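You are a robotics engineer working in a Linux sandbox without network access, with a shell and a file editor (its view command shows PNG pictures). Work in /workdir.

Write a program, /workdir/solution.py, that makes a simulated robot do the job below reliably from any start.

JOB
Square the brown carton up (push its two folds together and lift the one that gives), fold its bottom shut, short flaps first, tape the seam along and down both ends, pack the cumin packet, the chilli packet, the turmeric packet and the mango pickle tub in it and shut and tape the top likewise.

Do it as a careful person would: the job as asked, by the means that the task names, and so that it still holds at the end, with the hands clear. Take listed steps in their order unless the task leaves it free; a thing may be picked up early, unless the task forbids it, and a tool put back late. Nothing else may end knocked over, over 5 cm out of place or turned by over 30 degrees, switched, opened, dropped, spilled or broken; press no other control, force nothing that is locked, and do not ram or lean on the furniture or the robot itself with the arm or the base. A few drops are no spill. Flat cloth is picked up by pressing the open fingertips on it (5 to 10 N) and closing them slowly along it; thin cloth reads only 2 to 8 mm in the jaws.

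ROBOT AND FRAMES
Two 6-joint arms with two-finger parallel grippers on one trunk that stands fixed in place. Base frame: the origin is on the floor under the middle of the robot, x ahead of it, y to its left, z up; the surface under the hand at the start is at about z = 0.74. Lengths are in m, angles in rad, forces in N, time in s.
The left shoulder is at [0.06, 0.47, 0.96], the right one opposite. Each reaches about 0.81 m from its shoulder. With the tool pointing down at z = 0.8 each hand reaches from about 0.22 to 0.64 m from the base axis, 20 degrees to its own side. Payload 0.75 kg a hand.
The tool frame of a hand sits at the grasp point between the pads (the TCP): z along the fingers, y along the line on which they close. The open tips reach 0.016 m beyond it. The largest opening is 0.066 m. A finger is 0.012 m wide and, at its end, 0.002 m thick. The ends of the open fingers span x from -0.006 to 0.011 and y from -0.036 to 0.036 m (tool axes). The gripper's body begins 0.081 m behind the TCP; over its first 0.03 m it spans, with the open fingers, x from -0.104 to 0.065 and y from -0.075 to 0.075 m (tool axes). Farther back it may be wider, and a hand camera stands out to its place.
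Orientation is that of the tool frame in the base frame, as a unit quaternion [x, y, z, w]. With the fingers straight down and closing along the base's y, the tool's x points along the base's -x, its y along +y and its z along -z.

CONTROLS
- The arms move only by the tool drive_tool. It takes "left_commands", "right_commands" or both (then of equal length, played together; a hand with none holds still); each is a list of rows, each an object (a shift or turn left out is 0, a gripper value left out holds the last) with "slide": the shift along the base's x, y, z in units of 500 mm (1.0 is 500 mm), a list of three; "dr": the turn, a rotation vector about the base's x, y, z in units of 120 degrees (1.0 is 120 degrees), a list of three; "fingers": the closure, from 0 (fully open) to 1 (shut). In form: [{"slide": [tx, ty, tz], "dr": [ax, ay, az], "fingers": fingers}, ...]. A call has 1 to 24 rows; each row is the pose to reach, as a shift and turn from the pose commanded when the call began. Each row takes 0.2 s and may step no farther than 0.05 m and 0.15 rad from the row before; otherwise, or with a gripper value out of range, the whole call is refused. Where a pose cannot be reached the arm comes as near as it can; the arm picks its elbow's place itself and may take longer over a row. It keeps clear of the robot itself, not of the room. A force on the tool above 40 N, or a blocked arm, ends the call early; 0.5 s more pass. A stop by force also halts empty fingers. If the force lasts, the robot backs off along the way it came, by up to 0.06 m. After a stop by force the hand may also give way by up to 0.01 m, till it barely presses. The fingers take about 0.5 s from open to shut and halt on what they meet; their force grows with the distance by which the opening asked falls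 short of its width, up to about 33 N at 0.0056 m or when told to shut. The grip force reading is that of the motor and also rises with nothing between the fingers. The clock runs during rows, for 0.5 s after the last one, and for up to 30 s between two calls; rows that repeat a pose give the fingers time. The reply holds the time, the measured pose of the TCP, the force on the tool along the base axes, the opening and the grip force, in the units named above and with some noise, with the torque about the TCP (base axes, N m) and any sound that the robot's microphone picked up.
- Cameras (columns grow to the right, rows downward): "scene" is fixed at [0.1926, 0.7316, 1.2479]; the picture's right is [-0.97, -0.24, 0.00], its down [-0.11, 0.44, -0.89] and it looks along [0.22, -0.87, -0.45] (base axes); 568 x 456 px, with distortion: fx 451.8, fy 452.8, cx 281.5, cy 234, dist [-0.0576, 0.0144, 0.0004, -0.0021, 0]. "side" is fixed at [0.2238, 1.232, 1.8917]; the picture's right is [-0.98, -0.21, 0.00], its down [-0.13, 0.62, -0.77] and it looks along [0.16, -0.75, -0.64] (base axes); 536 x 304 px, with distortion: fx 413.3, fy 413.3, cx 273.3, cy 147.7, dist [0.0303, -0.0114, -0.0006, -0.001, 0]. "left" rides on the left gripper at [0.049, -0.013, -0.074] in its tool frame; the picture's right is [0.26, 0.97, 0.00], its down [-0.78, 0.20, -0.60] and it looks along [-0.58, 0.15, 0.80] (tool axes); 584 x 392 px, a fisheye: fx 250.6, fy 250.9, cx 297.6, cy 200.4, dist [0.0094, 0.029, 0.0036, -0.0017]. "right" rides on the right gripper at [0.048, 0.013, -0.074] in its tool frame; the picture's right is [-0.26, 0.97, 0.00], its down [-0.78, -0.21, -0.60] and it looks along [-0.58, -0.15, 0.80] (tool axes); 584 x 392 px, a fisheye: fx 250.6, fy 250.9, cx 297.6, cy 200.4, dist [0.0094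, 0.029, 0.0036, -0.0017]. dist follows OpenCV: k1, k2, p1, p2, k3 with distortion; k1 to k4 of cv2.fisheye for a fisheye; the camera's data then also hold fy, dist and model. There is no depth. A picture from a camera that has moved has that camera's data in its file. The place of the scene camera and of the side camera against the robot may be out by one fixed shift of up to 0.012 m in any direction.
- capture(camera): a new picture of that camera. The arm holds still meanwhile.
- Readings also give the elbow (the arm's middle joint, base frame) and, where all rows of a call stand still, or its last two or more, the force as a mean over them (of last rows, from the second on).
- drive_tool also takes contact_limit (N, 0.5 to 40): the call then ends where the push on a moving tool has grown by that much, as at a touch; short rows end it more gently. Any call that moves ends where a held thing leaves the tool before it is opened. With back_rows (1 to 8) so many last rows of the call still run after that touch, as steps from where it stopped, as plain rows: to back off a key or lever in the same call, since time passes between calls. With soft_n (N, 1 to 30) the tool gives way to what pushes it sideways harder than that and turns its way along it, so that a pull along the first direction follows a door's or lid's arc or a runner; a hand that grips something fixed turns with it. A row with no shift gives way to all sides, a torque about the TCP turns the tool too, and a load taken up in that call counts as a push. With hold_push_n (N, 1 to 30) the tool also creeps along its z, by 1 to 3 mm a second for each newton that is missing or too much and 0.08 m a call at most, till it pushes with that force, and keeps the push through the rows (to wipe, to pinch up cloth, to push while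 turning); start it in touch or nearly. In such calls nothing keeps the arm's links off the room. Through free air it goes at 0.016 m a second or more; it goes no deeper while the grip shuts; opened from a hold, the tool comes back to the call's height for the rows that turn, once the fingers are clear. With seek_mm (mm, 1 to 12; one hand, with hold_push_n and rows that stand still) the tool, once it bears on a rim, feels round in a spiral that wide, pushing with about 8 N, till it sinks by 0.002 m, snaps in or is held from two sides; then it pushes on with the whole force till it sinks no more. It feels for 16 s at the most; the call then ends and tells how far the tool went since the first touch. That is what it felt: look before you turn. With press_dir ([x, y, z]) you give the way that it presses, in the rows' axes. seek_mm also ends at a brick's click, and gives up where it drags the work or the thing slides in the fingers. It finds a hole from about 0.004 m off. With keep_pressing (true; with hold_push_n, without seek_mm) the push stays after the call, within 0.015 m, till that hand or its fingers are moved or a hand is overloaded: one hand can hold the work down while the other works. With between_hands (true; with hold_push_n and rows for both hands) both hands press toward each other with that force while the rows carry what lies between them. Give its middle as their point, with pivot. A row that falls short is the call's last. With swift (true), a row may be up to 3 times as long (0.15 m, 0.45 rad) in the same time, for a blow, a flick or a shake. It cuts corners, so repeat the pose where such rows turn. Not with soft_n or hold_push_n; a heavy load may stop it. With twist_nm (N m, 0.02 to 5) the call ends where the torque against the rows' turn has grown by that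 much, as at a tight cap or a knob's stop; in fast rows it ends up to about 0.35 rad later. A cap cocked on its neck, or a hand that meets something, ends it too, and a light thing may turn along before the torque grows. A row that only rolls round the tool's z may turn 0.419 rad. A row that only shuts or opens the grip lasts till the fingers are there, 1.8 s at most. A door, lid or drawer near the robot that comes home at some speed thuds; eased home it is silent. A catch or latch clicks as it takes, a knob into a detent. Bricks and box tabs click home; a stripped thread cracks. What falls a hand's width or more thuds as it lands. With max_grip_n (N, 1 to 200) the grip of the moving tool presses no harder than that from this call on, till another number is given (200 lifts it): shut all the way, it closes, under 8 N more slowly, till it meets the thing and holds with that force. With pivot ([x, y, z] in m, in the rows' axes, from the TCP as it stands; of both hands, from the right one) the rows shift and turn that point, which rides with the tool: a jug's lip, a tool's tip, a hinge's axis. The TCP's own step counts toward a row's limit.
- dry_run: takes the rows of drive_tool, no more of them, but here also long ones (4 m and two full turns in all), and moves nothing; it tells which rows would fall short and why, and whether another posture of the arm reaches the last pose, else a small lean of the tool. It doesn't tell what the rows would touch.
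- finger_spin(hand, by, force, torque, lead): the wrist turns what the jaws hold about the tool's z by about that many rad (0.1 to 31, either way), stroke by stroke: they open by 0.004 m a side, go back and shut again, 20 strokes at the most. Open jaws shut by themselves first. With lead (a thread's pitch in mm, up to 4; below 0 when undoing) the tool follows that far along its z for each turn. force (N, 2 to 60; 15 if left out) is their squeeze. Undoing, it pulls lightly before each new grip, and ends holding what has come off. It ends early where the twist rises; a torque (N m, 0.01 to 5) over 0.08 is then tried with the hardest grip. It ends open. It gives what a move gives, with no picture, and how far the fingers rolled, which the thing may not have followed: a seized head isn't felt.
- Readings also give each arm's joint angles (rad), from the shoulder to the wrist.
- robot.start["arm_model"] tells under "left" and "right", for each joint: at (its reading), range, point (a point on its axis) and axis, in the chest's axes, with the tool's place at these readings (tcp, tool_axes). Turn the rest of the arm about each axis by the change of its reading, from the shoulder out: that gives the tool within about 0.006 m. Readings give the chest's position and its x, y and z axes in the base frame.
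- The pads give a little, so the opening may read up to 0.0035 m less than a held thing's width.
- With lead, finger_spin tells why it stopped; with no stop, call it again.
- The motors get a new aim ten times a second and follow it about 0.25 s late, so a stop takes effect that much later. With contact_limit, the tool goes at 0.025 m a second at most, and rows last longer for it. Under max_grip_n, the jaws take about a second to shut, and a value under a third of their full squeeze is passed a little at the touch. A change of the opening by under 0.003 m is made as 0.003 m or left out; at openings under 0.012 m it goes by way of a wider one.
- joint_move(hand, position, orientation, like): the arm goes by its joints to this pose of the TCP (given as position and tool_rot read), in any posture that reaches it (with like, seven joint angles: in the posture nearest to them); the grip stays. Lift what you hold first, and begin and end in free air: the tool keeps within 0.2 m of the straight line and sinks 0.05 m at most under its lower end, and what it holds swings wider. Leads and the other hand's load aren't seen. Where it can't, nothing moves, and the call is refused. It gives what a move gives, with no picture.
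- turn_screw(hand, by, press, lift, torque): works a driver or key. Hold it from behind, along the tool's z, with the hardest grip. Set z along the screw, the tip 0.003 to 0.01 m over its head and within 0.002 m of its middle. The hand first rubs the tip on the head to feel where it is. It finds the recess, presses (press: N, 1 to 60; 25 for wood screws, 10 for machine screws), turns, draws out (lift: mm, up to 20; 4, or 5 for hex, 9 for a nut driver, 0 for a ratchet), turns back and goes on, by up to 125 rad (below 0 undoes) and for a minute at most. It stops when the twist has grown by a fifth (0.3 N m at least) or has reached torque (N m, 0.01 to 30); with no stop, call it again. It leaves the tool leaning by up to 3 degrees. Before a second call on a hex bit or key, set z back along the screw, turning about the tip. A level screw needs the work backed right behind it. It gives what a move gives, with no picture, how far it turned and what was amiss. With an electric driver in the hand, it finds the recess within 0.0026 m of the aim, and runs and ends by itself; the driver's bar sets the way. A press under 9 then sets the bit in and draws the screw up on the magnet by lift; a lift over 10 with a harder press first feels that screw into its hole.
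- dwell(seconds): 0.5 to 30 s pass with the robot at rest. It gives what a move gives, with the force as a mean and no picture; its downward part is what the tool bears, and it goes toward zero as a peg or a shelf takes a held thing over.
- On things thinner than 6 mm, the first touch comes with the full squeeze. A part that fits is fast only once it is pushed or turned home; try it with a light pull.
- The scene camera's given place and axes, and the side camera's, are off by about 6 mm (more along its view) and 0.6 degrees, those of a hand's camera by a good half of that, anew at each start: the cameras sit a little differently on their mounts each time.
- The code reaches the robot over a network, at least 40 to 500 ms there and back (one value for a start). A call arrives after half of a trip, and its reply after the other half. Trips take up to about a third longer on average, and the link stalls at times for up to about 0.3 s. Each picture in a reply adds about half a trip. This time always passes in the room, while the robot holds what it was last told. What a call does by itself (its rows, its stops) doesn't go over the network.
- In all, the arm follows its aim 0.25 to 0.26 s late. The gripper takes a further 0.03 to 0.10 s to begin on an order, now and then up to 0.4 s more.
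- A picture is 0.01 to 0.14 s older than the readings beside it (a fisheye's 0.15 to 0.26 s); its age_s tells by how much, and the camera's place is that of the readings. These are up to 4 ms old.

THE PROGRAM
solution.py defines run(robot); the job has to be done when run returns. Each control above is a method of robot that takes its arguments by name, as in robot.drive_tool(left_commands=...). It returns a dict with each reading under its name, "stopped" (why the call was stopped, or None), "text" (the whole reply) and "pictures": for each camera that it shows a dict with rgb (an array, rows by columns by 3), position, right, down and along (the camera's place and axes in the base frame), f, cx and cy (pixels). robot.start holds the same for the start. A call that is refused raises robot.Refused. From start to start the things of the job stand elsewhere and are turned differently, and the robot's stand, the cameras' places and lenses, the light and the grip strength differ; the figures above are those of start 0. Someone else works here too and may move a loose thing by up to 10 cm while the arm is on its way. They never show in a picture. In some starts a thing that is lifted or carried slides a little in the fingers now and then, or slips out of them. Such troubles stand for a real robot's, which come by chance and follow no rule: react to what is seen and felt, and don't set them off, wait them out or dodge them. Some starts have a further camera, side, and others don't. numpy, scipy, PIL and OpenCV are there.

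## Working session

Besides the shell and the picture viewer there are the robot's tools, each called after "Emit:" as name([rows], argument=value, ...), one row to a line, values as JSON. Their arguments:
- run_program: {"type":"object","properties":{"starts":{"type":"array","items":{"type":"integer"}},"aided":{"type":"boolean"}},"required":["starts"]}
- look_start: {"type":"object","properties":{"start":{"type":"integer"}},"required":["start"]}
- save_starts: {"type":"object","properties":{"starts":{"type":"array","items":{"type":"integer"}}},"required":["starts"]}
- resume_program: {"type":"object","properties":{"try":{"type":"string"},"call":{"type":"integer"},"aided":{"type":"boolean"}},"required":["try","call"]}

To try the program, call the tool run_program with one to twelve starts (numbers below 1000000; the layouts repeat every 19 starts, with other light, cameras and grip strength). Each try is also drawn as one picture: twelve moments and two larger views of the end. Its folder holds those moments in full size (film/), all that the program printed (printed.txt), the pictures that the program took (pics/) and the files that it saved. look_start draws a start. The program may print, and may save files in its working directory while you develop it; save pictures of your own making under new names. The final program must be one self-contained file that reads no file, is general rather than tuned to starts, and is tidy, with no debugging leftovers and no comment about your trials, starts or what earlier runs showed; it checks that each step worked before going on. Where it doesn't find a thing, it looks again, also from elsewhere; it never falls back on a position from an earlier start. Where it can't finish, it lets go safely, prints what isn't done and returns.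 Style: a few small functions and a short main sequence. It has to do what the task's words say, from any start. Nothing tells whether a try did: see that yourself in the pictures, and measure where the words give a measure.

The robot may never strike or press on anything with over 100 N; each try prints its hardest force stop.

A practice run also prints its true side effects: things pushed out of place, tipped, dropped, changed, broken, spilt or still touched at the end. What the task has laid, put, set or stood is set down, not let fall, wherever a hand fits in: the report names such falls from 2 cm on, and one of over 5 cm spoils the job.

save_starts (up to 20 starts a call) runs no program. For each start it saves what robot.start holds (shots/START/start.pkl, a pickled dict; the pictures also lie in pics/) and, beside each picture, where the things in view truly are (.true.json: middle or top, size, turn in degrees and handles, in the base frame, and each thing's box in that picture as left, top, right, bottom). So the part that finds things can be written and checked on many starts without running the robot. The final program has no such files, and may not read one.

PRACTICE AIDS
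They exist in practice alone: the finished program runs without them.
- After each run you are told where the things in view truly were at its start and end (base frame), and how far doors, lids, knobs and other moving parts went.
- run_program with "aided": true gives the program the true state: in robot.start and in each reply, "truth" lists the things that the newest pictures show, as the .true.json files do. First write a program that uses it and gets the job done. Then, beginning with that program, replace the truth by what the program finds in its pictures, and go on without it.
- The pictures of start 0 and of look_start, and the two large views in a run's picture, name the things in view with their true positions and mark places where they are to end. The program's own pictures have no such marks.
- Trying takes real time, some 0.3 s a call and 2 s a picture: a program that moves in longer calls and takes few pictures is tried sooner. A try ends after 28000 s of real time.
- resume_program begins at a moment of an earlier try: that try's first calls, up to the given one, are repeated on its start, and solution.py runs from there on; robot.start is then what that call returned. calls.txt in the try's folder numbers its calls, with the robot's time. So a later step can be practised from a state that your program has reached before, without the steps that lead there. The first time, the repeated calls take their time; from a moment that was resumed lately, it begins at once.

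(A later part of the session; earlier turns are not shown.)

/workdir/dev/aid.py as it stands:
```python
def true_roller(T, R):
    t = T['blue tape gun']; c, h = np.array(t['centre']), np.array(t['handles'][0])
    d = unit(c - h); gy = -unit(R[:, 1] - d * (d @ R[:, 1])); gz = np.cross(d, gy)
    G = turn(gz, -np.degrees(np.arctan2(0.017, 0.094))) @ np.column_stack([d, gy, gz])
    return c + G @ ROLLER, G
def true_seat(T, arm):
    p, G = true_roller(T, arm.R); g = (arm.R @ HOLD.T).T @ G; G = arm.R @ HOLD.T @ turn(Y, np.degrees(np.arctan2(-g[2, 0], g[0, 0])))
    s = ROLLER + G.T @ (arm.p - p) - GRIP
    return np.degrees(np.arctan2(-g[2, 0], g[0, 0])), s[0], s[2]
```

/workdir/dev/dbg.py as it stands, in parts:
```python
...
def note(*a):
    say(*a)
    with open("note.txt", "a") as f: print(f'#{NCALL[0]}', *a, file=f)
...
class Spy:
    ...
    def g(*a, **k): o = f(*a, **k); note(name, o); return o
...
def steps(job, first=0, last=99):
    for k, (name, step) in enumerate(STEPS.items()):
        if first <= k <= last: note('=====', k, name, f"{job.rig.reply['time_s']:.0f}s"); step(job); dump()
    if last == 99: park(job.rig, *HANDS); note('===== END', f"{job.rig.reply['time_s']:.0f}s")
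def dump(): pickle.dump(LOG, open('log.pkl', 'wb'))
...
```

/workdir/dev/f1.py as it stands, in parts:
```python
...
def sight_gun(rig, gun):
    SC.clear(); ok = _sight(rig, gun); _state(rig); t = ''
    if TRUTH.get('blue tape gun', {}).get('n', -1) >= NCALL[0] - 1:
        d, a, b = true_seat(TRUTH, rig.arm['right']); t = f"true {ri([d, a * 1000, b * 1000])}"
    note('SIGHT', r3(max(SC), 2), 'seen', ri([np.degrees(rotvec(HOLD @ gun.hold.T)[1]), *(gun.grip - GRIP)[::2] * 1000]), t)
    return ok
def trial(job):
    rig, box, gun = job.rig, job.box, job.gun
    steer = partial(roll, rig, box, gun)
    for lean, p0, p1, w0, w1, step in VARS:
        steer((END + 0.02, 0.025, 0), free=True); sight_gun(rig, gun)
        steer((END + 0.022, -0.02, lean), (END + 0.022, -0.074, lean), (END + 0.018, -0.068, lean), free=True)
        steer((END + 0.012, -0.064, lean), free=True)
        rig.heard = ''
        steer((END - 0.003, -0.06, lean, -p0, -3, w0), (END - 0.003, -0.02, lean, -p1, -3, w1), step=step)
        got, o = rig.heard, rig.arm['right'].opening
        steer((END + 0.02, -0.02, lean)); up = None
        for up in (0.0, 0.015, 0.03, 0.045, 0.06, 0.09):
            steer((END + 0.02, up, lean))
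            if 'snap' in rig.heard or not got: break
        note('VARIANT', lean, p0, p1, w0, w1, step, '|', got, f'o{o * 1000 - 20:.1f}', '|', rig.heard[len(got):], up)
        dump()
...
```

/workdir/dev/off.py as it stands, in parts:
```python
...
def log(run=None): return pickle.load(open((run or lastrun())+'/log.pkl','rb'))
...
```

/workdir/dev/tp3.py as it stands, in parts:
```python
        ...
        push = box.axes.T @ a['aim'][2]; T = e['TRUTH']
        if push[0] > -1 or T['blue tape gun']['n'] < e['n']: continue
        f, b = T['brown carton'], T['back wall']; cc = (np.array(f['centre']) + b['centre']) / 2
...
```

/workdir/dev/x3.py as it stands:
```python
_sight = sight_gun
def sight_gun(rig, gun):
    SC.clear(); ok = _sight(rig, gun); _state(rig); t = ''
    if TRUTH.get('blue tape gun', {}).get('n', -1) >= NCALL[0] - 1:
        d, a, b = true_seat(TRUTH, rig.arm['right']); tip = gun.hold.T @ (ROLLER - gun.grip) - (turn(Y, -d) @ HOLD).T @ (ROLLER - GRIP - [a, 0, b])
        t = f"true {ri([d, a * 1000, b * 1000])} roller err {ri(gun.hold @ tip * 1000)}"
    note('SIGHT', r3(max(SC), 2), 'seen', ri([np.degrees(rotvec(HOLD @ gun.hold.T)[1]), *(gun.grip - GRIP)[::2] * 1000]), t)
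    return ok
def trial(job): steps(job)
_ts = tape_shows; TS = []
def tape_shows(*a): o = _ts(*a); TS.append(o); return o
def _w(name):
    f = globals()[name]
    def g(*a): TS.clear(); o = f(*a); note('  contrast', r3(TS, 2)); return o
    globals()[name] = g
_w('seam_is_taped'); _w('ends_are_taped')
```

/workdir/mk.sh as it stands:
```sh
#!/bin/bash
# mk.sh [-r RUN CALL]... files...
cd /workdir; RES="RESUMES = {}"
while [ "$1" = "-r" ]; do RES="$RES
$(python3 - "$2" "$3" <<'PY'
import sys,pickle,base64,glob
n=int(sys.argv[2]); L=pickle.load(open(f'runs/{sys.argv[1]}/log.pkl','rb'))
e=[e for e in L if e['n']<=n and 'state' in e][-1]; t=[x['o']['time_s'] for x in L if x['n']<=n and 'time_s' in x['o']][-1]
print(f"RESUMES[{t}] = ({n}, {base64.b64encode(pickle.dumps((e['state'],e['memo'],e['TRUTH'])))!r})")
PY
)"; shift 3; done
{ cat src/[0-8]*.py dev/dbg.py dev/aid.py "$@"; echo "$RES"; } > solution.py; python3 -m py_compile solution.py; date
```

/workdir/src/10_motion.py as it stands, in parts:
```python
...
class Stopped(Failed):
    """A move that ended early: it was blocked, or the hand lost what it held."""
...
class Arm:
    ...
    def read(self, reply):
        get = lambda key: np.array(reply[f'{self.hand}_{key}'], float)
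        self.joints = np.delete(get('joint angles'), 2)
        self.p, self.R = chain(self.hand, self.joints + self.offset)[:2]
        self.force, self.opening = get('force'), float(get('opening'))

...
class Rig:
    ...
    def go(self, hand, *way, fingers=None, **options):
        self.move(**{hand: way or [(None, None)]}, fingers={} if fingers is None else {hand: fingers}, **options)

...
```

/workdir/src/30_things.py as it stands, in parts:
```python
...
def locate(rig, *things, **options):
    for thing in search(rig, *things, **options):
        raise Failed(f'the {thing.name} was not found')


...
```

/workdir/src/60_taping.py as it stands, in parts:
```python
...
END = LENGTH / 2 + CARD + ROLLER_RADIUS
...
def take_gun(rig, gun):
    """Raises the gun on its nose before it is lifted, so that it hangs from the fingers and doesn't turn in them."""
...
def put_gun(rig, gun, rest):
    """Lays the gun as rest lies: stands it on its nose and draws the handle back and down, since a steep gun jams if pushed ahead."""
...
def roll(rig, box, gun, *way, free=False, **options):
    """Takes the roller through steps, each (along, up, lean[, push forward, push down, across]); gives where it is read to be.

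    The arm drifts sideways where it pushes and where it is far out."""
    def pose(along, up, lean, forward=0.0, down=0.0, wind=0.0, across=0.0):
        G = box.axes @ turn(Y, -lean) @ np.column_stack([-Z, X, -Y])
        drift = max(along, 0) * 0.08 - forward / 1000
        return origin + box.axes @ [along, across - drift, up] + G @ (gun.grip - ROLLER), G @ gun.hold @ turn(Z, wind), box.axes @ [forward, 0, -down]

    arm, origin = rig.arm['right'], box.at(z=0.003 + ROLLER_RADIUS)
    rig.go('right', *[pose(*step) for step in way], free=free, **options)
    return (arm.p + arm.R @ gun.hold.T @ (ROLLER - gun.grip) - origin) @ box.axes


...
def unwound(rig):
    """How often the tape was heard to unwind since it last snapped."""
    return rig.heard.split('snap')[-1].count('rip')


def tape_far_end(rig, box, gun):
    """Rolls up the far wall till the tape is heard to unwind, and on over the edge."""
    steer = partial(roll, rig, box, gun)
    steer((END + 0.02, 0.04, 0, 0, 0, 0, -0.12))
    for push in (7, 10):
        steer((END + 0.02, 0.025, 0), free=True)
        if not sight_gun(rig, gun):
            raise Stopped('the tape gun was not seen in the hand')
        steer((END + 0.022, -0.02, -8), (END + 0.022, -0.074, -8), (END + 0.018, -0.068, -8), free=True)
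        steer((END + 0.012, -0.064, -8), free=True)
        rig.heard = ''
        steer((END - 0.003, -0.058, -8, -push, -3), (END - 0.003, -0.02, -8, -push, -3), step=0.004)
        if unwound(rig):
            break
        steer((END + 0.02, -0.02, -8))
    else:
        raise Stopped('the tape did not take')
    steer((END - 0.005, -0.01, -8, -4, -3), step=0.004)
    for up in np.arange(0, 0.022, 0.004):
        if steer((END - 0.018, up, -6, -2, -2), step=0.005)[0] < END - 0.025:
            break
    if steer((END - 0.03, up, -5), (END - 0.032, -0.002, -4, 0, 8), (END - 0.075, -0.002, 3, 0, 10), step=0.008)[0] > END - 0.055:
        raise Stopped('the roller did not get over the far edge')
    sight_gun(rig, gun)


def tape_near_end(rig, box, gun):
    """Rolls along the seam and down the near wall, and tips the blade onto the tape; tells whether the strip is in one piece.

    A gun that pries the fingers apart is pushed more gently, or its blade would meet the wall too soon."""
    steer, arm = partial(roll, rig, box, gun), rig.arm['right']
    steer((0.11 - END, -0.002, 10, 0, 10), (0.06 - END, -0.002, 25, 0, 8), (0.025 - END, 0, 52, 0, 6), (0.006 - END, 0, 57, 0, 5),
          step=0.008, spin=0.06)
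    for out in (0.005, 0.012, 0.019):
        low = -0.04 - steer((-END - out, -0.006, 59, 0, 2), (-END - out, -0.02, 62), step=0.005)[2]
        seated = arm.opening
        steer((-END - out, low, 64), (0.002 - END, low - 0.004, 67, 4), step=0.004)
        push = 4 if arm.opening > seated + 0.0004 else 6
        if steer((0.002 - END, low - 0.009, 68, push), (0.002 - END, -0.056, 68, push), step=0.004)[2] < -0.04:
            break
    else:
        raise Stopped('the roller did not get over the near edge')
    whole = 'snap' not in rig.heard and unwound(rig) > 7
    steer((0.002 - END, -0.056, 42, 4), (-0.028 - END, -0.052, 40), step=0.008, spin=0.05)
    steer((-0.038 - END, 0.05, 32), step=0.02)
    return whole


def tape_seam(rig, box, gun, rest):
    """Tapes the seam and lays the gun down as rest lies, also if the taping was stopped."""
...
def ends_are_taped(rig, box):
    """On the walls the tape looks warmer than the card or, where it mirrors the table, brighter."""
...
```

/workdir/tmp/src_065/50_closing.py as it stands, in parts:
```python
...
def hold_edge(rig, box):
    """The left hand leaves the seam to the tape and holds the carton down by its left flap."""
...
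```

Emit:
resume_program(try="066_start228", call=155, aided=true)

```text
start 228: the program ran to its end; ended at 375 s after 33 calls; force stops 0; side effects: parcel back bottom is still touched; parcel front bottom is still touched; parcel gun is still touched; picture: runs/069_start228/film.png
truly, at the start (base frame, m): brown carton middle [0.335, 0.06, 0.742], turned -80.0 degrees; cumin packet middle [0.507, 0.165, 0.758], turned 101.0 degrees; brown carton inside top [0.292, 0.052, 0.818], turned -80.0 degrees; chilli packet middle [0.576, 0.049, 0.758], turned -79.0 degrees; turmeric packet middle [0.563, -0.057, 0.758], turned -89.0 degrees; mango pickle tub middle [0.591, -0.137, 0.774], turned -7.0 degrees; brown carton left top flap middle [0.414, 0.104, 0.748], turned to 0.0 degrees (shut 90.0, open 0.0); brown carton left wall middle [0.33, 0.09, 0.748], turned to 2.0 degrees (shut 90.0, open 0.0); brown carton front top flap middle [0.423, 0.075, 0.742], turned to 0.0 degrees (shut 90.0, open 0.0); brown carton left bottom flap middle [0.247, 0.075, 0.748], turned to 0.0 degrees (shut 90.0, open 0.0); brown carton front bottom flap middle [0.248, 0.045, 0.742], turned to 0.0 degrees (shut 90.0, open 0.0); brown carton back bottom flap middle [0.274, -0.103, 0.751], turned to 0.0 degrees (shut 90.0, open 0.0); brown carton back top flap middle [0.449, -0.072, 0.751], turned to 0.0 degrees (shut 90.0, open 0.0); brown carton back wall middle [0.361, -0.088, 0.751], turned to 178.0 degrees (shut 90.0, open 0.0); brown carton right bottom flap middle [0.283, -0.132, 0.744], turned to -0.0 degrees (shut 90.0, open 0.0); brown carton right wall middle [0.367, -0.118, 0.744], turned to 2.0 degrees (shut 90.0, open 0.0)
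truly, at the end (base frame, m): brown carton middle [0.352, 0.077, 0.866], turned 161.0 degrees; cumin packet middle [0.518, 0.164, 0.758], turned 102.0 degrees; brown carton inside top [0.327, 0.004, 0.911], turned 161.0 degrees; chilli packet middle [0.576, 0.049, 0.758], turned -79.0 degrees; turmeric packet middle [0.563, -0.057, 0.758], turned -89.0 degrees; mango pickle tub middle [0.591, -0.137, 0.774], turned -7.0 degrees; brown carton right bottom flap middle [0.26, 0.026, 0.913], turned to 90.0 degrees (shut 90.0, open 0.0); brown carton right wall middle [0.224, 0.039, 0.866], turned to 88.7 degrees (shut 90.0, open 0.0); blue tape gun middle [0.53, -0.088, 1.075], turned 149.0 degrees; brown carton back bottom flap middle [0.311, -0.031, 0.917], turned to 90.3 degrees (shut 90.0, open 0.0); brown carton front bottom flap middle [0.34, 0.041, 0.917], turned to 90.3 degrees (shut 90.0, open 0.0); brown carton back wall middle [0.299, -0.068, 0.866], turned to 91.3 degrees (shut 90.0, open 0.0); brown carton right top flap middle [0.225, 0.04, 0.781], turned to 0.0 degrees (shut 90.0, open 0.0); brown carton left bottom flap middle [0.391, -0.017, 0.913], turned to 90.0 degrees (shut 90.0, open 0.0); brown carton back top flap middle [0.299, -0.067, 0.778], turned to 0.8 degrees (shut 90.0, open 0.0); brown carton front top flap middle [0.352, 0.076, 0.778], turned to 0.7 degrees (shut 90.0, open 0.0)
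truly, parts that move: brown carton left top flap turns from 90 (shut) to 0 (open) degrees: 0 at the start, 0 to 0 on the way, 0 at the end; brown carton left wall turns from 90 (shut) to 0 (open) degrees: 2 at the start, 2 to 88.7 on the way, 88.7 at the end; brown carton front top flap turns from 90 (shut) to 0 (open) degrees: 0 at the start, 0 to 0.7 on the way, 0.7 at the end; brown carton left bottom flap turns from 90 (shut) to 0 (open) degrees: 0 at the start, 0 to 90 on the way, 90 at the end; brown carton front bottom flap turns from 90 (shut) to 0 (open) degrees: 0 at the start, 0 to 90.3 on the way, 90.3 at the end; brown carton back bottom flap turns from 90 (shut) to 0 (open) degrees: 0 at the start, 0 to 90.3 on the way, 90.3 at the end; brown carton back top flap turns from 90 (shut) to 0 (open) degrees: 0 at the start, 0 to 1.4 on the way, 0.8 at the end; brown carton back wall turns from 90 (shut) to 0 (open) degrees: 178 at the start, 91.3 to 178 on the way, 91.3 at the end
Failed('the right hand cannot reach [ 0.524 -0.069  1.149]')
```

```bash
cd /workdir; grep -E "VARIANT|SIGHT|EXC" runs/069_start228/note.txt | paste - -; python3 dev/tp3.py 069 | cut -c9- | sed 's/yaw.*tilt [0-9]*//'
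```

```text
#157 SIGHT 0.93 seen [-2,-1,-3] true [-1,-3,-1]	#166 VARIANT -8 3 5 0 14 0.005 |  rip o5.5 |  snap 0.06
#168 SIGHT 0.96 seen [6,-7,-6] true [7,-10,-5]	#173 VARIANT -8 7 7 0 0 0.004 |  o3.7 |  0.0
#175 SIGHT 0.87 seen [9,-10,-5] true [11,-12,-6]	#180 VARIANT -8 5 5 10 10 0.005 |  o3.7 |  0.0
#182 SIGHT 0.77 seen [7,-13,-3] true [10,-17,-7]	#188 EXC Failed('the right hand cannot reach [ 0.524 -0.069  1.149]') ['roll', 'go', 'move', '_logged', 'follow', '<genexpr>', 'rows_to', 'solve']
160 push 5 t(1,-21,9) lean -7 droop 1 twist -9  o5.5 r
171 push 7 t(1,-28,2) lean -2 droop 3 twist 1  o3.7 
178 push 5 t(2,-14,9) lean -6 droop 2 twist -7  o3.7 
185 push 12 t(2,-23,10) lean -4 droop 3 twist 1  o4.4 r
```

```bash
cd /workdir; grep -n -A14 "^class Gun" src/30_things.py; ls runs/069_start228/pics | head -5; python3 - <<'E'
exec(open('/workdir/dev/off.py').read())
L=log('/workdir/runs/069_start228')
e=[e for e in L if e['pic'] is not None][0]
im=e['pic']['rgb']; 
import cv2
cv2.imwrite('/workdir/tmp/g.png', cv2.resize(im[:,:,::-1],None,fx=2,fy=2,interpolation=cv2.INTER_CUBIC))
E
```

```text
80:class Gun(Thing):
81-    """The tape gun lying on its side with its nose along x, known by its handle and the hub of its roll."""
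82-    size = (0.307, 0.125, 0.058)
83-
84-    def __init__(self):
85-        parts = [slab((-0.153, -0.022), (-0.028, -0.006), (0.012, 0.046)), *disc(0.036, 0.008, 0.037, (0.054, 0.056))]
86-        super().__init__('tape gun', parts, (0.045,), range(-180, 180, 6))
87-
88-
89-def carton_blocks(corner=90.0, upper=(0, 0, 0, 0), lower=(0, 0, 0, 0)):
90-    """Each wall with its two flaps, about the carton's middle, the seam along x; in the order -y, +x, +y, -x."""
91-    long, short = X * LENGTH, turn(Z, corner) @ X * WIDTH
92-    blocks = []
93-    for k, (edge, middle) in enumerate(((long, -short / 2), (short, long / 2), (-long, short / 2), (-short, -long / 2))):
94-        along, size = unit(edge), np.linalg.norm(edge)
193_left.json
193_left.png
205_left.json
205_left.png
212_left.json
```

View /workdir/tmp/g.png

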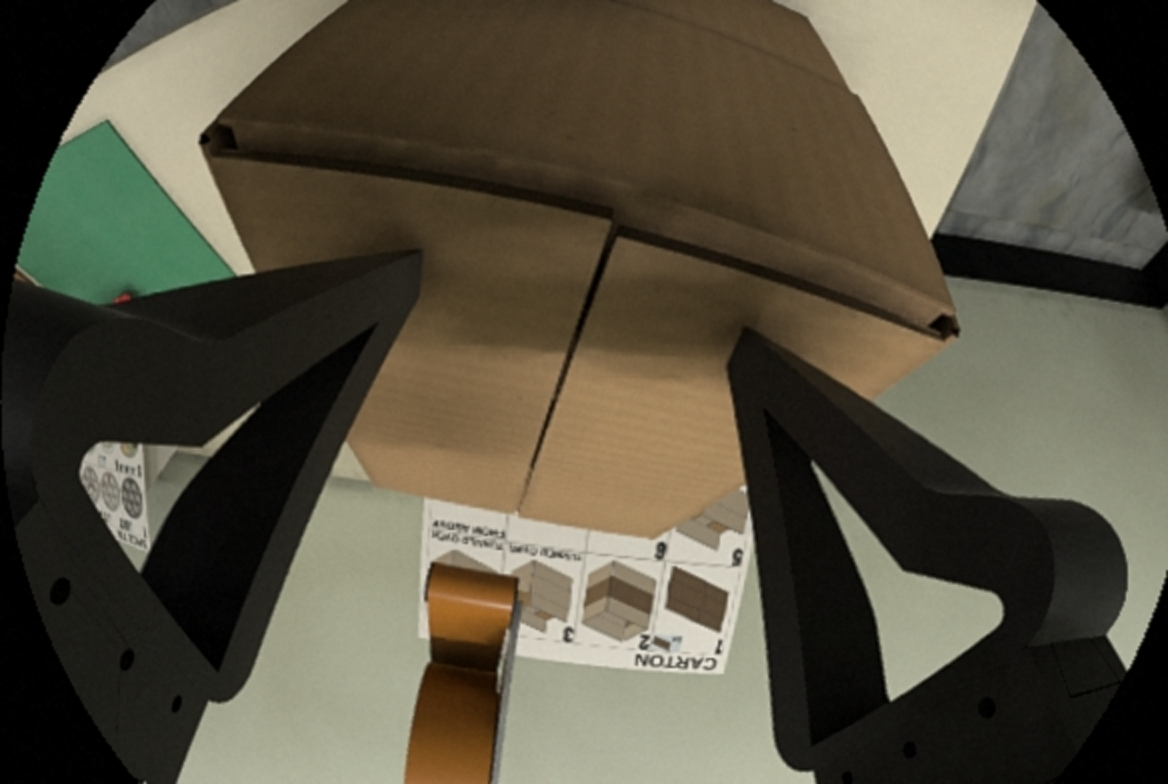

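```bash
cd /workdir; grep -n "tape ok" runs/066_start228/note.txt | head -4 | cut -c1-80; python3 - <<'E'
exec(open('/workdir/dev/off.py').read())
L=log('/workdir/runs/066_start228')
es=[e for e in L if e['pic'] is not None and 138<e['n']<150 and e['cam']=='right']
print([e['n'] for e in es])
import cv2
im=es[0]['pic']['rgb']
cv2.imwrite('/workdir/tmp/g.png', cv2.resize(im[:,:,::-1],None,fx=2,fy=2,interpolation=cv2.INTER_CUBIC))
E
```

```text
5:#37 tape ok [0.68, 0.94] [428,-277,0] vs expected [-22,-277,0] err [-6,-6,0]  
15:#141 tape ok [0.82, 0.95] [429,-272,0] vs expected [1,6,1]    
16:#145 tape ok [0.9, 0.75] [428,-271,-1] vs expected [-1,0,-1] err [-6,0,-1]   
25:#193 tape ok [0.8, 0.81] [433,-308,-1] vs expected [4,-1,-1]    
[141, 145]
```

View /workdir/tmp/g.png

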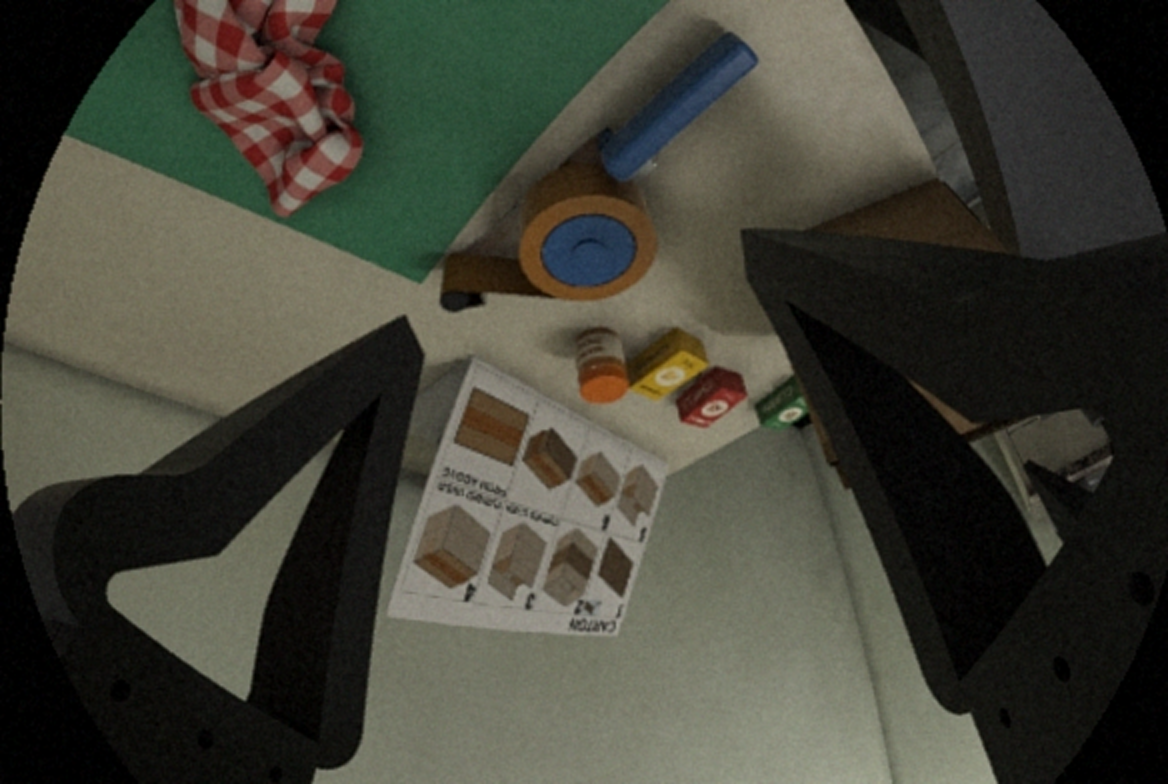

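```bash
cd /workdir; python3 - <<'E'
import pickle
L=pickle.load(open('/workdir/runs/066_start232/log.pkl','rb'))
e=[e for e in L if e['n']==156][0]
print(e['o']['text'][-420:]); print([k for k in e['o']])
E
grep -h -E "SIGHT" runs/066_start2{31,40,41,45,46}/note.txt | awk '{print $3,$7}' | tr '\n' ' '; grep -n -B1 -A22 "^def hold_seam" src/50_closing.py
```

```text
7]
right_force: [7.3, -3.4, -11.5]
right_ft_torque: [-0.16, -1.0, -0.06]
right_opening: 0.0224
right_gripper_force: 33.3
right_joint angles: [0.585, 0.33, 0.0, 1.279, 0.759, 0.967, -0.866]
right_elbow: [0.1881, -0.3848, 1.2248]
right joints allow a turn about the tool's z of: [3.84, -2.094]
chest position: [0.0, -0.0001, 0.96]
chest axes: [[1.0, 0.0, 0.0001], [0.0, 1.0, 0.0], [-0.0001, 0.0, 1.0]]
heard: rip, rip, rip
['stopped', 'text', 'time_s', 'left_position', 'left_tool_rot', 'left_force', 'left_ft_torque', 'left_opening', 'left_gripper_force', 'left_joint angles', 'left_elbow', 'right_position', 'right_tool_rot', 'right_force', 'right_ft_torque', 'right_opening', 'right_gripper_force', 'right_joint angles', 'right_elbow', "right joints allow a turn about the tool's z of", 'chest position', 'chest axes', 'heard']
0.97 [5,-2,0] 0.83 [4,-4,-1] 0.97 [2,0,2] 0.92 [2,-2,0] 0.96 [1,-1,0] 0.92 [3,-3,-1] 0.96 [1,-2,1] 0.73 [2,-3,0] 0.94 [5,1,1] 0.85 [5,-3,0] 0.93 [2,1,4] 0.96 [1,2,2] 0.92 [3,2,2] 0.94 [5,1,1] 0.95 [2,0,4] 0.95 [2,1,2] 0.96 [3,0,3] 0.92 [3,-1,2] 0.94 [3,1,1] 0.98 [6,-3,-1] 1.0 [7,-5,-2] 0.92 [1,-1,-2] 1.0 [2,-4,-2] 0.93 [2,2,-1] 1.0 [3,0,-2] 0.82 [-11,-10,16] 0.56 [-12,-14,16] 0.95 [5,-2,10] 0.94 [6,-6,8] 0.94 [4,4,8] 0.95 [5,-1,6] 0.49 [-7,4,30] 0.99 [7,-2,9] 0.88 [8,-5,7] 1.0 [3,0,6] 0.94 [6,-4,4] 0.99 [3,5,1] 0.88 [5,1,0] 0.94 [6,-2,0] 0.98 [1,5,-1] 0.95 [3,3,-2] 83-
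84:def hold_seam(rig, box):
85-    """The left hand's open fingers press both long flaps down at the near end."""
86-    def pose(up):
87-        return touching(box.at(-0.08, 0, 0.002 + up), leaning(box.axes[:, 0], 25), Z, 0.066)
88-
89-    rig.travel([pose(0.09)], fingers=dict(left=0))
90-    rig.go('left', pose(0.06))
91-    rig.go('left', pose(0.008), (*pose(0), -Z * 18), free=False, step=0.012)
92-    box.flaps[:] = 90
93-
94-
95-def hold_edge(rig, box):
96-    """The left hand leaves the seam to the tape and holds the carton down by its left flap."""
97-    def pose(up):
98-        return touching(box.at(0, 0.06, 0.003 + up), box.axes @ turn(X, -40) @ leaning(X, 10), Z)
99-
100-    p = rig.arm['left'].p + Z * 0.02
101-    rig.go('left', (p, None), free=False)
102-    rig.go('left', (p + box.axes @ [0, 0.08, 0.02], None), pose(0.03), fingers=1)
103-    rig.go('left', pose(0.005), (*pose(0), -Z * 14), step=0.01, free=False)
104-
105-
```

```bash
cd /workdir; python3 - <<'E'
s=open('dev/f1.py').read()
open('dev/sight.py','w').write(s[:s.index('def trial')])
E
cat > dev/f2.py <<'E'
def regrip(job):
    rig, box, gun = job.rig, job.box, job.gun
    roll(rig, box, gun, (END + 0.02, 0.04, 0, 0, 0, 0, -0.12), (0.06, 0.06, 0, 0, 0, 0, -0.2))
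    put_gun(rig, gun, job.home); take_gun(rig, gun)
    roll(rig, box, gun, (END + 0.02, 0.04, 0, 0, 0, 0, -0.12))
def far(job):
    rig, box, gun = job.rig, job.box, job.gun
    steer = partial(roll, rig, box, gun); o = lambda: f"{rig.arm['right'].opening * 1000 - 20:.1f}"
    for n, (lean, dp, dw) in enumerate(((-6, 0, 3), (-10, 1.5, 0), (-17, 1.5, 0), (3, 0, 3))):
        if n: regrip(job)
        steer((END + 0.02, 0.025, 0), free=True); sight_gun(rig, gun)
        steer((END + 0.022, -0.02, lean), (END + 0.022, -0.074, lean), (END + 0.018, -0.072, lean), free=True)
        steer((END + 0.012, -0.07, lean), free=True)
        rig.heard = ''; os = []
        for k in range(7):
            steer((END - 0.003, -0.066 + 0.002 * k, lean, -4.5 - dp * k, -3, dw * k), step=0.004); os.append(o())
            if rig.heard: break
        got = rig.heard
        steer((END - 0.003, -0.02, lean, -4.5 - dp * k, -3, dw * k), step=0.004)
        note('VARIANT', lean, dp, dw, os, got, '|', o(), rig.heard[len(got):])
        steer((END + 0.02, -0.02, lean), (END + 0.02, 0.04, 0)); dump()
def near(job):
    rig, box, gun = job.rig, job.box, job.gun
    steer = partial(roll, rig, box, gun); o = lambda: f"{rig.arm['right'].opening * 1000 - 20:.1f}"
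    for n, (lean, dp, dw) in enumerate(((66, 0, -3), (76, 1, 0), (66, 0, -3))):
        steer((-END - 0.012, -0.006, 59), (-END - 0.014, -0.02, lean), step=0.008)
        rig.heard = ''; os = []
        for k in range(7):
            steer((0.002 - END, -0.026 - 0.001 * k, lean, 3 + dp * k, 0, dw * k), step=0.004); os.append(o())
            if rig.heard: break
        got = rig.heard
        steer((0.002 - END, -0.062, lean, 3 + dp * k, 0, dw * k), step=0.004)
        note('VARIANT', lean, dp, dw, os, got, '|', o(), rig.heard[len(got):])
        steer((0.002 - END, -0.062, 42, 4), (-0.028 - END, -0.052, 40), step=0.008, spin=0.05)
        steer((-0.038 - END, 0.06, 50), step=0.02); dump()
def trial(job): (far if NCALL[0] < 160 else near)(job)
E
sed -i 's/if push\[0\] > -1 or/if abs(push[0]) < 1 or/' dev/tp3.py
./mk.sh -r 066_start228 155 -r 066_start228 174 dev/sight.py dev/f2.py
```

```text
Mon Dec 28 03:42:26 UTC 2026
```

Emit:
resume_program(try="066_start228", call=155, aided=true)

```text
start 228: the program ran to its end; ended at 502 s after 90 calls; force stops 0; side effects: parcel back bottom is still touched; parcel front bottom is still touched; parcel gun is still touched; picture: runs/070_start228/film.png
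truly, at the start (base frame, m): brown carton middle [0.335, 0.06, 0.742], turned -80.0 degrees; cumin packet middle [0.507, 0.165, 0.758], turned 101.0 degrees; brown carton inside top [0.292, 0.052, 0.818], turned -80.0 degrees; chilli packet middle [0.576, 0.049, 0.758], turned -79.0 degrees; turmeric packet middle [0.563, -0.057, 0.758], turned -89.0 degrees; mango pickle tub middle [0.591, -0.137, 0.774], turned -7.0 degrees; brown carton left top flap middle [0.414, 0.104, 0.748], turned to 0.0 degrees (shut 90.0, open 0.0); brown carton left wall middle [0.33, 0.09, 0.748], turned to 2.0 degrees (shut 90.0, open 0.0); brown carton front top flap middle [0.423, 0.075, 0.742], turned to 0.0 degrees (shut 90.0, open 0.0); brown carton left bottom flap middle [0.247, 0.075, 0.748], turned to 0.0 degrees (shut 90.0, open 0.0); brown carton front bottom flap middle [0.248, 0.045, 0.742], turned to 0.0 degrees (shut 90.0, open 0.0); brown carton back bottom flap middle [0.274, -0.103, 0.751], turned to 0.0 degrees (shut 90.0, open 0.0); brown carton back top flap middle [0.449, -0.072, 0.751], turned to 0.0 degrees (shut 90.0, open 0.0); brown carton back wall middle [0.361, -0.088, 0.751], turned to 178.0 degrees (shut 90.0, open 0.0); brown carton right bottom flap middle [0.283, -0.132, 0.744], turned to -0.0 degrees (shut 90.0, open 0.0); brown carton right wall middle [0.367, -0.118, 0.744], turned to 2.0 degrees (shut 90.0, open 0.0)
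truly, at the end (base frame, m): brown carton middle [0.352, 0.077, 0.866], turned 161.0 degrees; cumin packet middle [0.518, 0.164, 0.758], turned 102.0 degrees; brown carton inside top [0.327, 0.004, 0.911], turned 161.0 degrees; chilli packet middle [0.576, 0.049, 0.758], turned -79.0 degrees; turmeric packet middle [0.563, -0.057, 0.758], turned -89.0 degrees; mango pickle tub middle [0.591, -0.137, 0.774], turned -7.0 degrees; brown carton right bottom flap middle [0.26, 0.026, 0.913], turned to 90.0 degrees (shut 90.0, open 0.0); brown carton right wall middle [0.225, 0.039, 0.866], turned to 88.7 degrees (shut 90.0, open 0.0); blue tape gun middle [0.508, -0.071, 1.108], turned 74.0 degrees; brown carton back bottom flap middle [0.311, -0.031, 0.917], turned to 90.3 degrees (shut 90.0, open 0.0); brown carton front bottom flap middle [0.34, 0.041, 0.917], turned to 90.3 degrees (shut 90.0, open 0.0); brown carton back wall middle [0.299, -0.067, 0.866], turned to 91.3 degrees (shut 90.0, open 0.0); brown carton left bottom flap middle [0.391, -0.017, 0.913], turned to 90.0 degrees (shut 90.0, open 0.0); brown carton right top flap middle [0.225, 0.04, 0.781], turned to 0.0 degrees (shut 90.0, open 0.0); brown carton back top flap middle [0.299, -0.067, 0.778], turned to 0.7 degrees (shut 90.0, open 0.0); brown carton front top flap middle [0.352, 0.076, 0.778], turned to 0.7 degrees (shut 90.0, open 0.0)
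truly, parts that move: brown carton left top flap turns from 90 (shut) to 0 (open) degrees: 0 at the start, 0 to 0 on the way, 0 at the end; brown carton left wall turns from 90 (shut) to 0 (open) degrees: 2 at the start, 2 to 88.7 on the way, 88.7 at the end; brown carton front top flap turns from 90 (shut) to 0 (open) degrees: 0 at the start, 0 to 0.7 on the way, 0.7 at the end; brown carton left bottom flap turns from 90 (shut) to 0 (open) degrees: 0 at the start, 0 to 90 on the way, 90 at the end; brown carton front bottom flap turns from 90 (shut) to 0 (open) degrees: 0 at the start, 0 to 90.3 on the way, 90.3 at the end; brown carton back bottom flap turns from 90 (shut) to 0 (open) degrees: 0 at the start, 0 to 90.3 on the way, 90.3 at the end; brown carton back top flap turns from 90 (shut) to 0 (open) degrees: 0 at the start, 0 to 1.4 on the way, 0.7 at the end; brown carton back wall turns from 90 (shut) to 0 (open) degrees: 178 at the start, 91.3 to 178 on the way, 91.3 at the end
```

Emit:
resume_program(try="066_start228", call=174, aided=true)

```text
start 228: the program ran to its end; ended at 420 s after 23 calls; force stops 0; side effects: parcel front bottom is still touched; parcel gun is still touched; picture: runs/071_start228/film.png
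truly, at the start (base frame, m): brown carton middle [0.335, 0.06, 0.742], turned -80.0 degrees; cumin packet middle [0.507, 0.165, 0.758], turned 101.0 degrees; brown carton inside top [0.292, 0.052, 0.818], turned -80.0 degrees; chilli packet middle [0.576, 0.049, 0.758], turned -79.0 degrees; turmeric packet middle [0.563, -0.057, 0.758], turned -89.0 degrees; mango pickle tub middle [0.591, -0.137, 0.774], turned -7.0 degrees; brown carton left top flap middle [0.414, 0.104, 0.748], turned to 0.0 degrees (shut 90.0, open 0.0); brown carton left wall middle [0.33, 0.09, 0.748], turned to 2.0 degrees (shut 90.0, open 0.0); brown carton front top flap middle [0.423, 0.075, 0.742], turned to 0.0 degrees (shut 90.0, open 0.0); brown carton left bottom flap middle [0.247, 0.075, 0.748], turned to 0.0 degrees (shut 90.0, open 0.0); brown carton front bottom flap middle [0.248, 0.045, 0.742], turned to 0.0 degrees (shut 90.0, open 0.0); brown carton back bottom flap middle [0.274, -0.103, 0.751], turned to 0.0 degrees (shut 90.0, open 0.0); brown carton back top flap middle [0.449, -0.072, 0.751], turned to 0.0 degrees (shut 90.0, open 0.0); brown carton back wall middle [0.361, -0.088, 0.751], turned to 178.0 degrees (shut 90.0, open 0.0); brown carton right bottom flap middle [0.283, -0.132, 0.744], turned to -0.0 degrees (shut 90.0, open 0.0); brown carton right wall middle [0.367, -0.118, 0.744], turned to 2.0 degrees (shut 90.0, open 0.0)
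truly, at the end (base frame, m): brown carton middle [0.352, 0.074, 0.866], turned 162.0 degrees; cumin packet middle [0.518, 0.164, 0.758], turned 102.0 degrees; brown carton inside top [0.328, 0.001, 0.911], turned 162.0 degrees; chilli packet middle [0.576, 0.049, 0.758], turned -79.0 degrees; turmeric packet middle [0.563, -0.057, 0.758], turned -89.0 degrees; mango pickle tub middle [0.591, -0.137, 0.774], turned -7.0 degrees; brown carton front bottom flap middle [0.34, 0.037, 0.917], turned to 90.3 degrees (shut 90.0, open 0.0); blue tape gun middle [0.106, 0.07, 1.114], turned -22.0 degrees; brown carton right bottom flap middle [0.261, 0.022, 0.913], turned to 90.0 degrees (shut 90.0, open 0.0); brown carton left bottom flap middle [0.392, -0.02, 0.913], turned to 90.0 degrees (shut 90.0, open 0.0); brown carton back bottom flap middle [0.313, -0.035, 0.917], turned to 89.8 degrees (shut 90.0, open 0.0); brown carton right wall middle [0.225, 0.035, 0.866], turned to 88.7 degrees (shut 90.0, open 0.0); brown carton left wall middle [0.428, -0.033, 0.866], turned to 88.7 degrees (shut 90.0, open 0.0); brown carton front top flap middle [0.352, 0.074, 0.778], turned to -1.0 degrees (shut 90.0, open 0.0); brown carton back wall middle [0.3, -0.071, 0.866], turned to 91.3 degrees (shut 90.0, open 0.0); brown carton right top flap middle [0.225, 0.035, 0.781], turned to 0.0 degrees (shut 90.0, open 0.0)
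truly, parts that move: brown carton left top flap turns from 90 (shut) to 0 (open) degrees: 0 at the start, 0 to 0 on the way, 0 at the end; brown carton left wall turns from 90 (shut) to 0 (open) degrees: 2 at the start, 2 to 88.7 on the way, 88.7 at the end; brown carton front top flap turns from 90 (shut) to 0 (open) degrees: 0 at the start, -1.4 to 1.9 on the way, -1 at the end; brown carton left bottom flap turns from 90 (shut) to 0 (open) degrees: 0 at the start, 0 to 90 on the way, 90 at the end; brown carton front bottom flap turns from 90 (shut) to 0 (open) degrees: 0 at the start, 0 to 90.3 on the way, 90.3 at the end; brown carton back bottom flap turns from 90 (shut) to 0 (open) degrees: 0 at the start, 0 to 90.3 on the way, 89.8 at the end; brown carton back top flap turns from 90 (shut) to 0 (open) degrees: 0 at the start, -0.6 to 1.4 on the way, -0.6 at the end; brown carton back wall turns from 90 (shut) to 0 (open) degrees: 178 at the start, 91.3 to 178 on the way, 91.3 at the end
```

```bash
cd /workdir; grep -hE "VARIANT|SIGHT|EXC" runs/07[01]_start228/note.txt | tr -d "'" ; python3 dev/tp3.py 070 071 | cut -c9- | sed 's/yaw.*tilt [0-9]*//; s/droop.*  / /; s/push /p/; s/lean /l/' | paste - - -
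```

```text
#157 SIGHT 0.93 seen [-2,-1,-3] true [-1,-3,-1]
#164 VARIANT -6 0 3 [2.2, 2.9, 3.7, 4.4]  rip | 4.4  rip, rip
#183 SIGHT 0.94 seen [0,-3,-4] true [1,-3,-4]
#189 VARIANT -10 1.5 0 [2.2, 2.6, 2.9]  rip | 3.3 
#208 SIGHT 0.94 seen [-1,-1,-3] true [0,-1,-2]
#218 VARIANT -17 1.5 0 [2.6, 2.6, 2.9, 3.7, 4.4, 5.2, 5.9]  | 6.3 
#237 SIGHT 0.94 seen [-1,-1,-3] true [0,0,-2]
#244 VARIANT 3 0 3 [2.2, 2.9, 3.7, 4.1]  rip | 4.4  rip
#177 VARIANT 66 0 -3 [2.9]  rip | 2.9 
#184 VARIANT 76 1 0 [3.7, 3.7, 3.7]  rip | 4.1  rip
#195 VARIANT 66 0 -3 [4.1, 4.4, 5.2, 5.5, 6.3, 6.6, 7.4]  | 7.4 
160 p5 t(-2,-61,8) l-5  o2.2 	161 p5 t(2,-61,9) l-3  o2.9 	162 p5 t(-1,-58,7) l-4  o3.7 
163 p5 t(1,-56,7) l-3  o4.4 r	164 p5 t(-0,-19,7) l-3  o4.4 rr	186 p5 t(-1,-63,9) l-9  o2.2 
187 p6 t(2,-64,9) l-7  o2.6 	188 p8 t(-1,-62,10) l-6  o2.9 r	189 p8 t(2,-24,7) l-4  o3.3 
211 p5 t(2,-63,7) l-14  o2.6 	212 p6 t(1,-64,8) l-14  o2.6 	213 p8 t(1,-65,10) l-12  o2.9 
214 p9 t(-0,-66,10) l-11  o3.7 	215 p11 t(1,-67,11) l-9  o4.4 	216 p12 t(1,-68,14) l-7  o5.2 
217 p14 t(3,-67,14) l-5  o5.9 	218 p14 t(-1,-31,15) l-6  o6.3 	240 p5 t(0,-62,6) l4  o2.2 
241 p5 t(2,-61,6) l5  o2.9 	242 p5 t(0,-59,6) l5  o3.7 	243 p5 t(1,-57,3) l5  o4.1 r
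244 p5 t(0,-15,6) l5  o4.4 r	176 p-3 t(1,-38,5) l61  o2.9 r	177 p-3 t(1,-72,7) l60  o2.9 
181 p-3 t(3,-47,11) l68  o3.7 	182 p-4 t(2,-47,10) l68  o3.7 	183 p-5 t(4,-49,12) l67  o3.7 r
184 p-5 t(4,-84,19) l66  o4.1 r	188 p-3 t(3,-48,13) l57  o4.1 	189 p-3 t(3,-46,18) l57  o4.4 
190 p-3 t(4,-43,23) l58  o5.2 	191 p-3 t(3,-39,26) l60  o5.5 	192 p-3 t(4,-38,30) l60  o6.3 
193 p-3 t(5,-36,35) l62  o6.6 	194 p-3 t(5,-33,38) l63  o7.4 	195 p-3 t(5,-59,42) l64  o7.4 
```

```bash
cd /workdir; python3 - <<'E'
p='src/10_motion.py'; s=open(p).read()
s=s.replace("self.force, self.opening = get('force'), float(get('opening'))","self.force, self.opening, self.squeeze = get('force'), float(get('opening')), float(get('gripper_force'))")
open(p,'w').write(s)
p='src/60_taping.py'; s=open(p).read()
s=s.replace('''each (along, up, lean[, push forward, push down, across]); gives where it is read to be.''','''each (along, up, lean[, push forward, push down, wind, across]); gives where it is read to be.''')
s=s.replace('''def tape_far_end(rig, box, gun):''','''def winding(arm):
    """How far the hand is rolled against a wall: a weak grip bears the roller's push only once the handle has pried it open."""
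    return np.clip(1.45 * (29.5 - arm.squeeze), 0, 14)


def tape_far_end(rig, box, gun):''')
a=s.index("    steer((END + 0.02, 0.04, 0, 0, 0, 0, -0.12))\n    for push"); b=s.index("    else:\n        raise Stopped('the tape did not take')")
s=s[:a]+'''    for wind in winding(rig.arm['right']) + np.array([0, 4]):
        steer((END + 0.02, 0.04, 0, 0, 0, 0, -0.12))
        steer((END + 0.02, 0.025, 0), free=True)
        if not sight_gun(rig, gun):
            raise Stopped('the tape gun was not seen in the hand')
        steer((END + 0.022, -0.02, -8), (END + 0.022, -0.074, -8), (END + 0.018, -0.068, -8), free=True)
        steer((END + 0.012, -0.064, -8), free=True)
        rig.heard = ''
        steer(*[(END - 0.003, up, -8, wind / 6 - 7, -3, wind) for up in (-0.058, -0.02)], step=0.004)
        if unwound(rig) > 1:
            break
        steer((END + 0.02, -0.02, -8), (END + 0.02, 0.025, 0))
'''+s[b:]
a=s.index("        seated = arm.opening"); b=s.index("            break\n    else:\n        raise Stopped('the roller did not get over the near edge')")
s=s[:a]+'''        seated, wind = arm.opening, 0.85 * winding(arm)
        steer((-END - out, low, 64), (0.002 - END, low - 0.004, 66, 4), step=0.004)
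        push = np.clip(6.5 - 1300 * (arm.opening - seated), 4, 6)
        if steer((0.002 - END, low - 0.009 - wind / 1000, 67, push, 0, -wind), (0.002 - END, -0.058, 67, push, 0, -wind), step=0.004)[2] < -0.04 + wind / 400:
'''+s[b:]
open(p,'w').write(s)
E
cat > dev/f3.py <<'E'
def one_pass(job):
    rig, box, gun = job.rig, job.box, job.gun
    try:
        tape_far_end(rig, box, gun); hold_edge(rig, box); note('WHOLE', tape_near_end(rig, box, gun))
    except Stopped as why: note('STOP', why)
    rig.go('left', (rig.arm['left'].p + box.axes @ [0, 0.02, 0.05], None), free=False)
    roll(rig, box, gun, (0, 0.09, 10, 0, 0, 0, -0.12), (0.06, 0.06, 0, 0, 0, 0, -0.2))
    put_gun(rig, gun, job.home); dump()
def trial(job):
    rig, box, gun = job.rig, job.box, job.gun
    roll(rig, box, gun, (END + 0.02, 0.025, 0))
    one_pass(job); locate(rig, box); ends_are_taped(rig, box)
    for k in range(2):
        tape_seam(rig, box, gun, job.home); note('WHOLE', box.taped); dump(); locate(rig, box)
E
sed -i '/^def trial/d' dev/sight.py; python3 - <<'E'
s=open('/workdir/dev/x3.py').read()
open('/workdir/dev/x3b.py','w').write(s.replace("def trial(job): steps(job)\n",""))
E
./mk.sh -r 066_start228 155 dev/x3b.py dev/f3.py
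```

```text
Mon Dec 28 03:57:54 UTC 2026
```

Emit:
resume_program(try="066_start228", call=155, aided=true)

```text
start 228: the program ran to its end; ended at 620 s after 122 calls; force stops 0; side effects: none; picture: runs/072_start228/film.png
truly, at the start (base frame, m): brown carton middle [0.335, 0.06, 0.742], turned -80.0 degrees; cumin packet middle [0.507, 0.165, 0.758], turned 101.0 degrees; brown carton inside top [0.292, 0.052, 0.818], turned -80.0 degrees; chilli packet middle [0.576, 0.049, 0.758], turned -79.0 degrees; turmeric packet middle [0.563, -0.057, 0.758], turned -89.0 degrees; mango pickle tub middle [0.591, -0.137, 0.774], turned -7.0 degrees; brown carton left top flap middle [0.414, 0.104, 0.748], turned to 0.0 degrees (shut 90.0, open 0.0); brown carton left wall middle [0.33, 0.09, 0.748], turned to 2.0 degrees (shut 90.0, open 0.0); brown carton front top flap middle [0.423, 0.075, 0.742], turned to 0.0 degrees (shut 90.0, open 0.0); brown carton left bottom flap middle [0.247, 0.075, 0.748], turned to 0.0 degrees (shut 90.0, open 0.0); brown carton front bottom flap middle [0.248, 0.045, 0.742], turned to 0.0 degrees (shut 90.0, open 0.0); brown carton back bottom flap middle [0.274, -0.103, 0.751], turned to 0.0 degrees (shut 90.0, open 0.0); brown carton back top flap middle [0.449, -0.072, 0.751], turned to 0.0 degrees (shut 90.0, open 0.0); brown carton back wall middle [0.361, -0.088, 0.751], turned to 178.0 degrees (shut 90.0, open 0.0); brown carton right bottom flap middle [0.283, -0.132, 0.744], turned to -0.0 degrees (shut 90.0, open 0.0); brown carton right wall middle [0.367, -0.118, 0.744], turned to 2.0 degrees (shut 90.0, open 0.0)
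truly, at the end (base frame, m): brown carton middle [0.353, 0.093, 0.866], turned 161.0 degrees; cumin packet middle [0.518, 0.164, 0.758], turned 102.0 degrees; brown carton inside top [0.328, 0.02, 0.911], turned 161.0 degrees; chilli packet middle [0.576, 0.049, 0.758], turned -79.0 degrees; turmeric packet middle [0.563, -0.057, 0.758], turned -89.0 degrees; mango pickle tub middle [0.591, -0.137, 0.774], turned -7.0 degrees; brown carton back bottom flap middle [0.311, -0.015, 0.917], turned to 90.2 degrees (shut 90.0, open 0.0); brown carton right bottom flap middle [0.261, 0.043, 0.913], turned to 90.0 degrees (shut 90.0, open 0.0); brown carton front bottom flap middle [0.34, 0.057, 0.917], turned to 90.3 degrees (shut 90.0, open 0.0); brown carton back wall middle [0.299, -0.051, 0.866], turned to 91.4 degrees (shut 90.0, open 0.0); brown carton right wall middle [0.225, 0.056, 0.866], turned to 88.6 degrees (shut 90.0, open 0.0); brown carton left bottom flap middle [0.391, -0.001, 0.913], turned to 90.0 degrees (shut 90.0, open 0.0); brown carton left wall middle [0.427, -0.015, 0.866], turned to 88.6 degrees (shut 90.0, open 0.0); brown carton back top flap middle [0.299, -0.05, 0.778], turned to 1.1 degrees (shut 90.0, open 0.0); brown carton right top flap middle [0.225, 0.057, 0.782], turned to 0.0 degrees (shut 90.0, open 0.0); brown carton front top flap middle [0.353, 0.092, 0.778], turned to 0.8 degrees (shut 90.0, open 0.0)
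truly, parts that move: brown carton left top flap turns from 90 (shut) to 0 (open) degrees: 0 at the start, 0 to 0 on the way, 0 at the end; brown carton left wall turns from 90 (shut) to 0 (open) degrees: 2 at the start, 2 to 88.9 on the way, 88.6 at the end; brown carton front top flap turns from 90 (shut) to 0 (open) degrees: 0 at the start, -1.4 to 1.8 on the way, 0.8 at the end; brown carton left bottom flap turns from 90 (shut) to 0 (open) degrees: 0 at the start, 0 to 90 on the way, 90 at the end; brown carton front bottom flap turns from 90 (shut) to 0 (open) degrees: 0 at the start, 0 to 90.3 on the way, 90.3 at the end; brown carton back bottom flap turns from 90 (shut) to 0 (open) degrees: 0 at the start, 0 to 90.3 on the way, 90.2 at the end; brown carton back top flap turns from 90 (shut) to 0 (open) degrees: 0 at the start, -1.1 to 3.4 on the way, 1.1 at the end; brown carton back wall turns from 90 (shut) to 0 (open) degrees: 178 at the start, 91.1 to 178 on the way, 91.4 at the end
```

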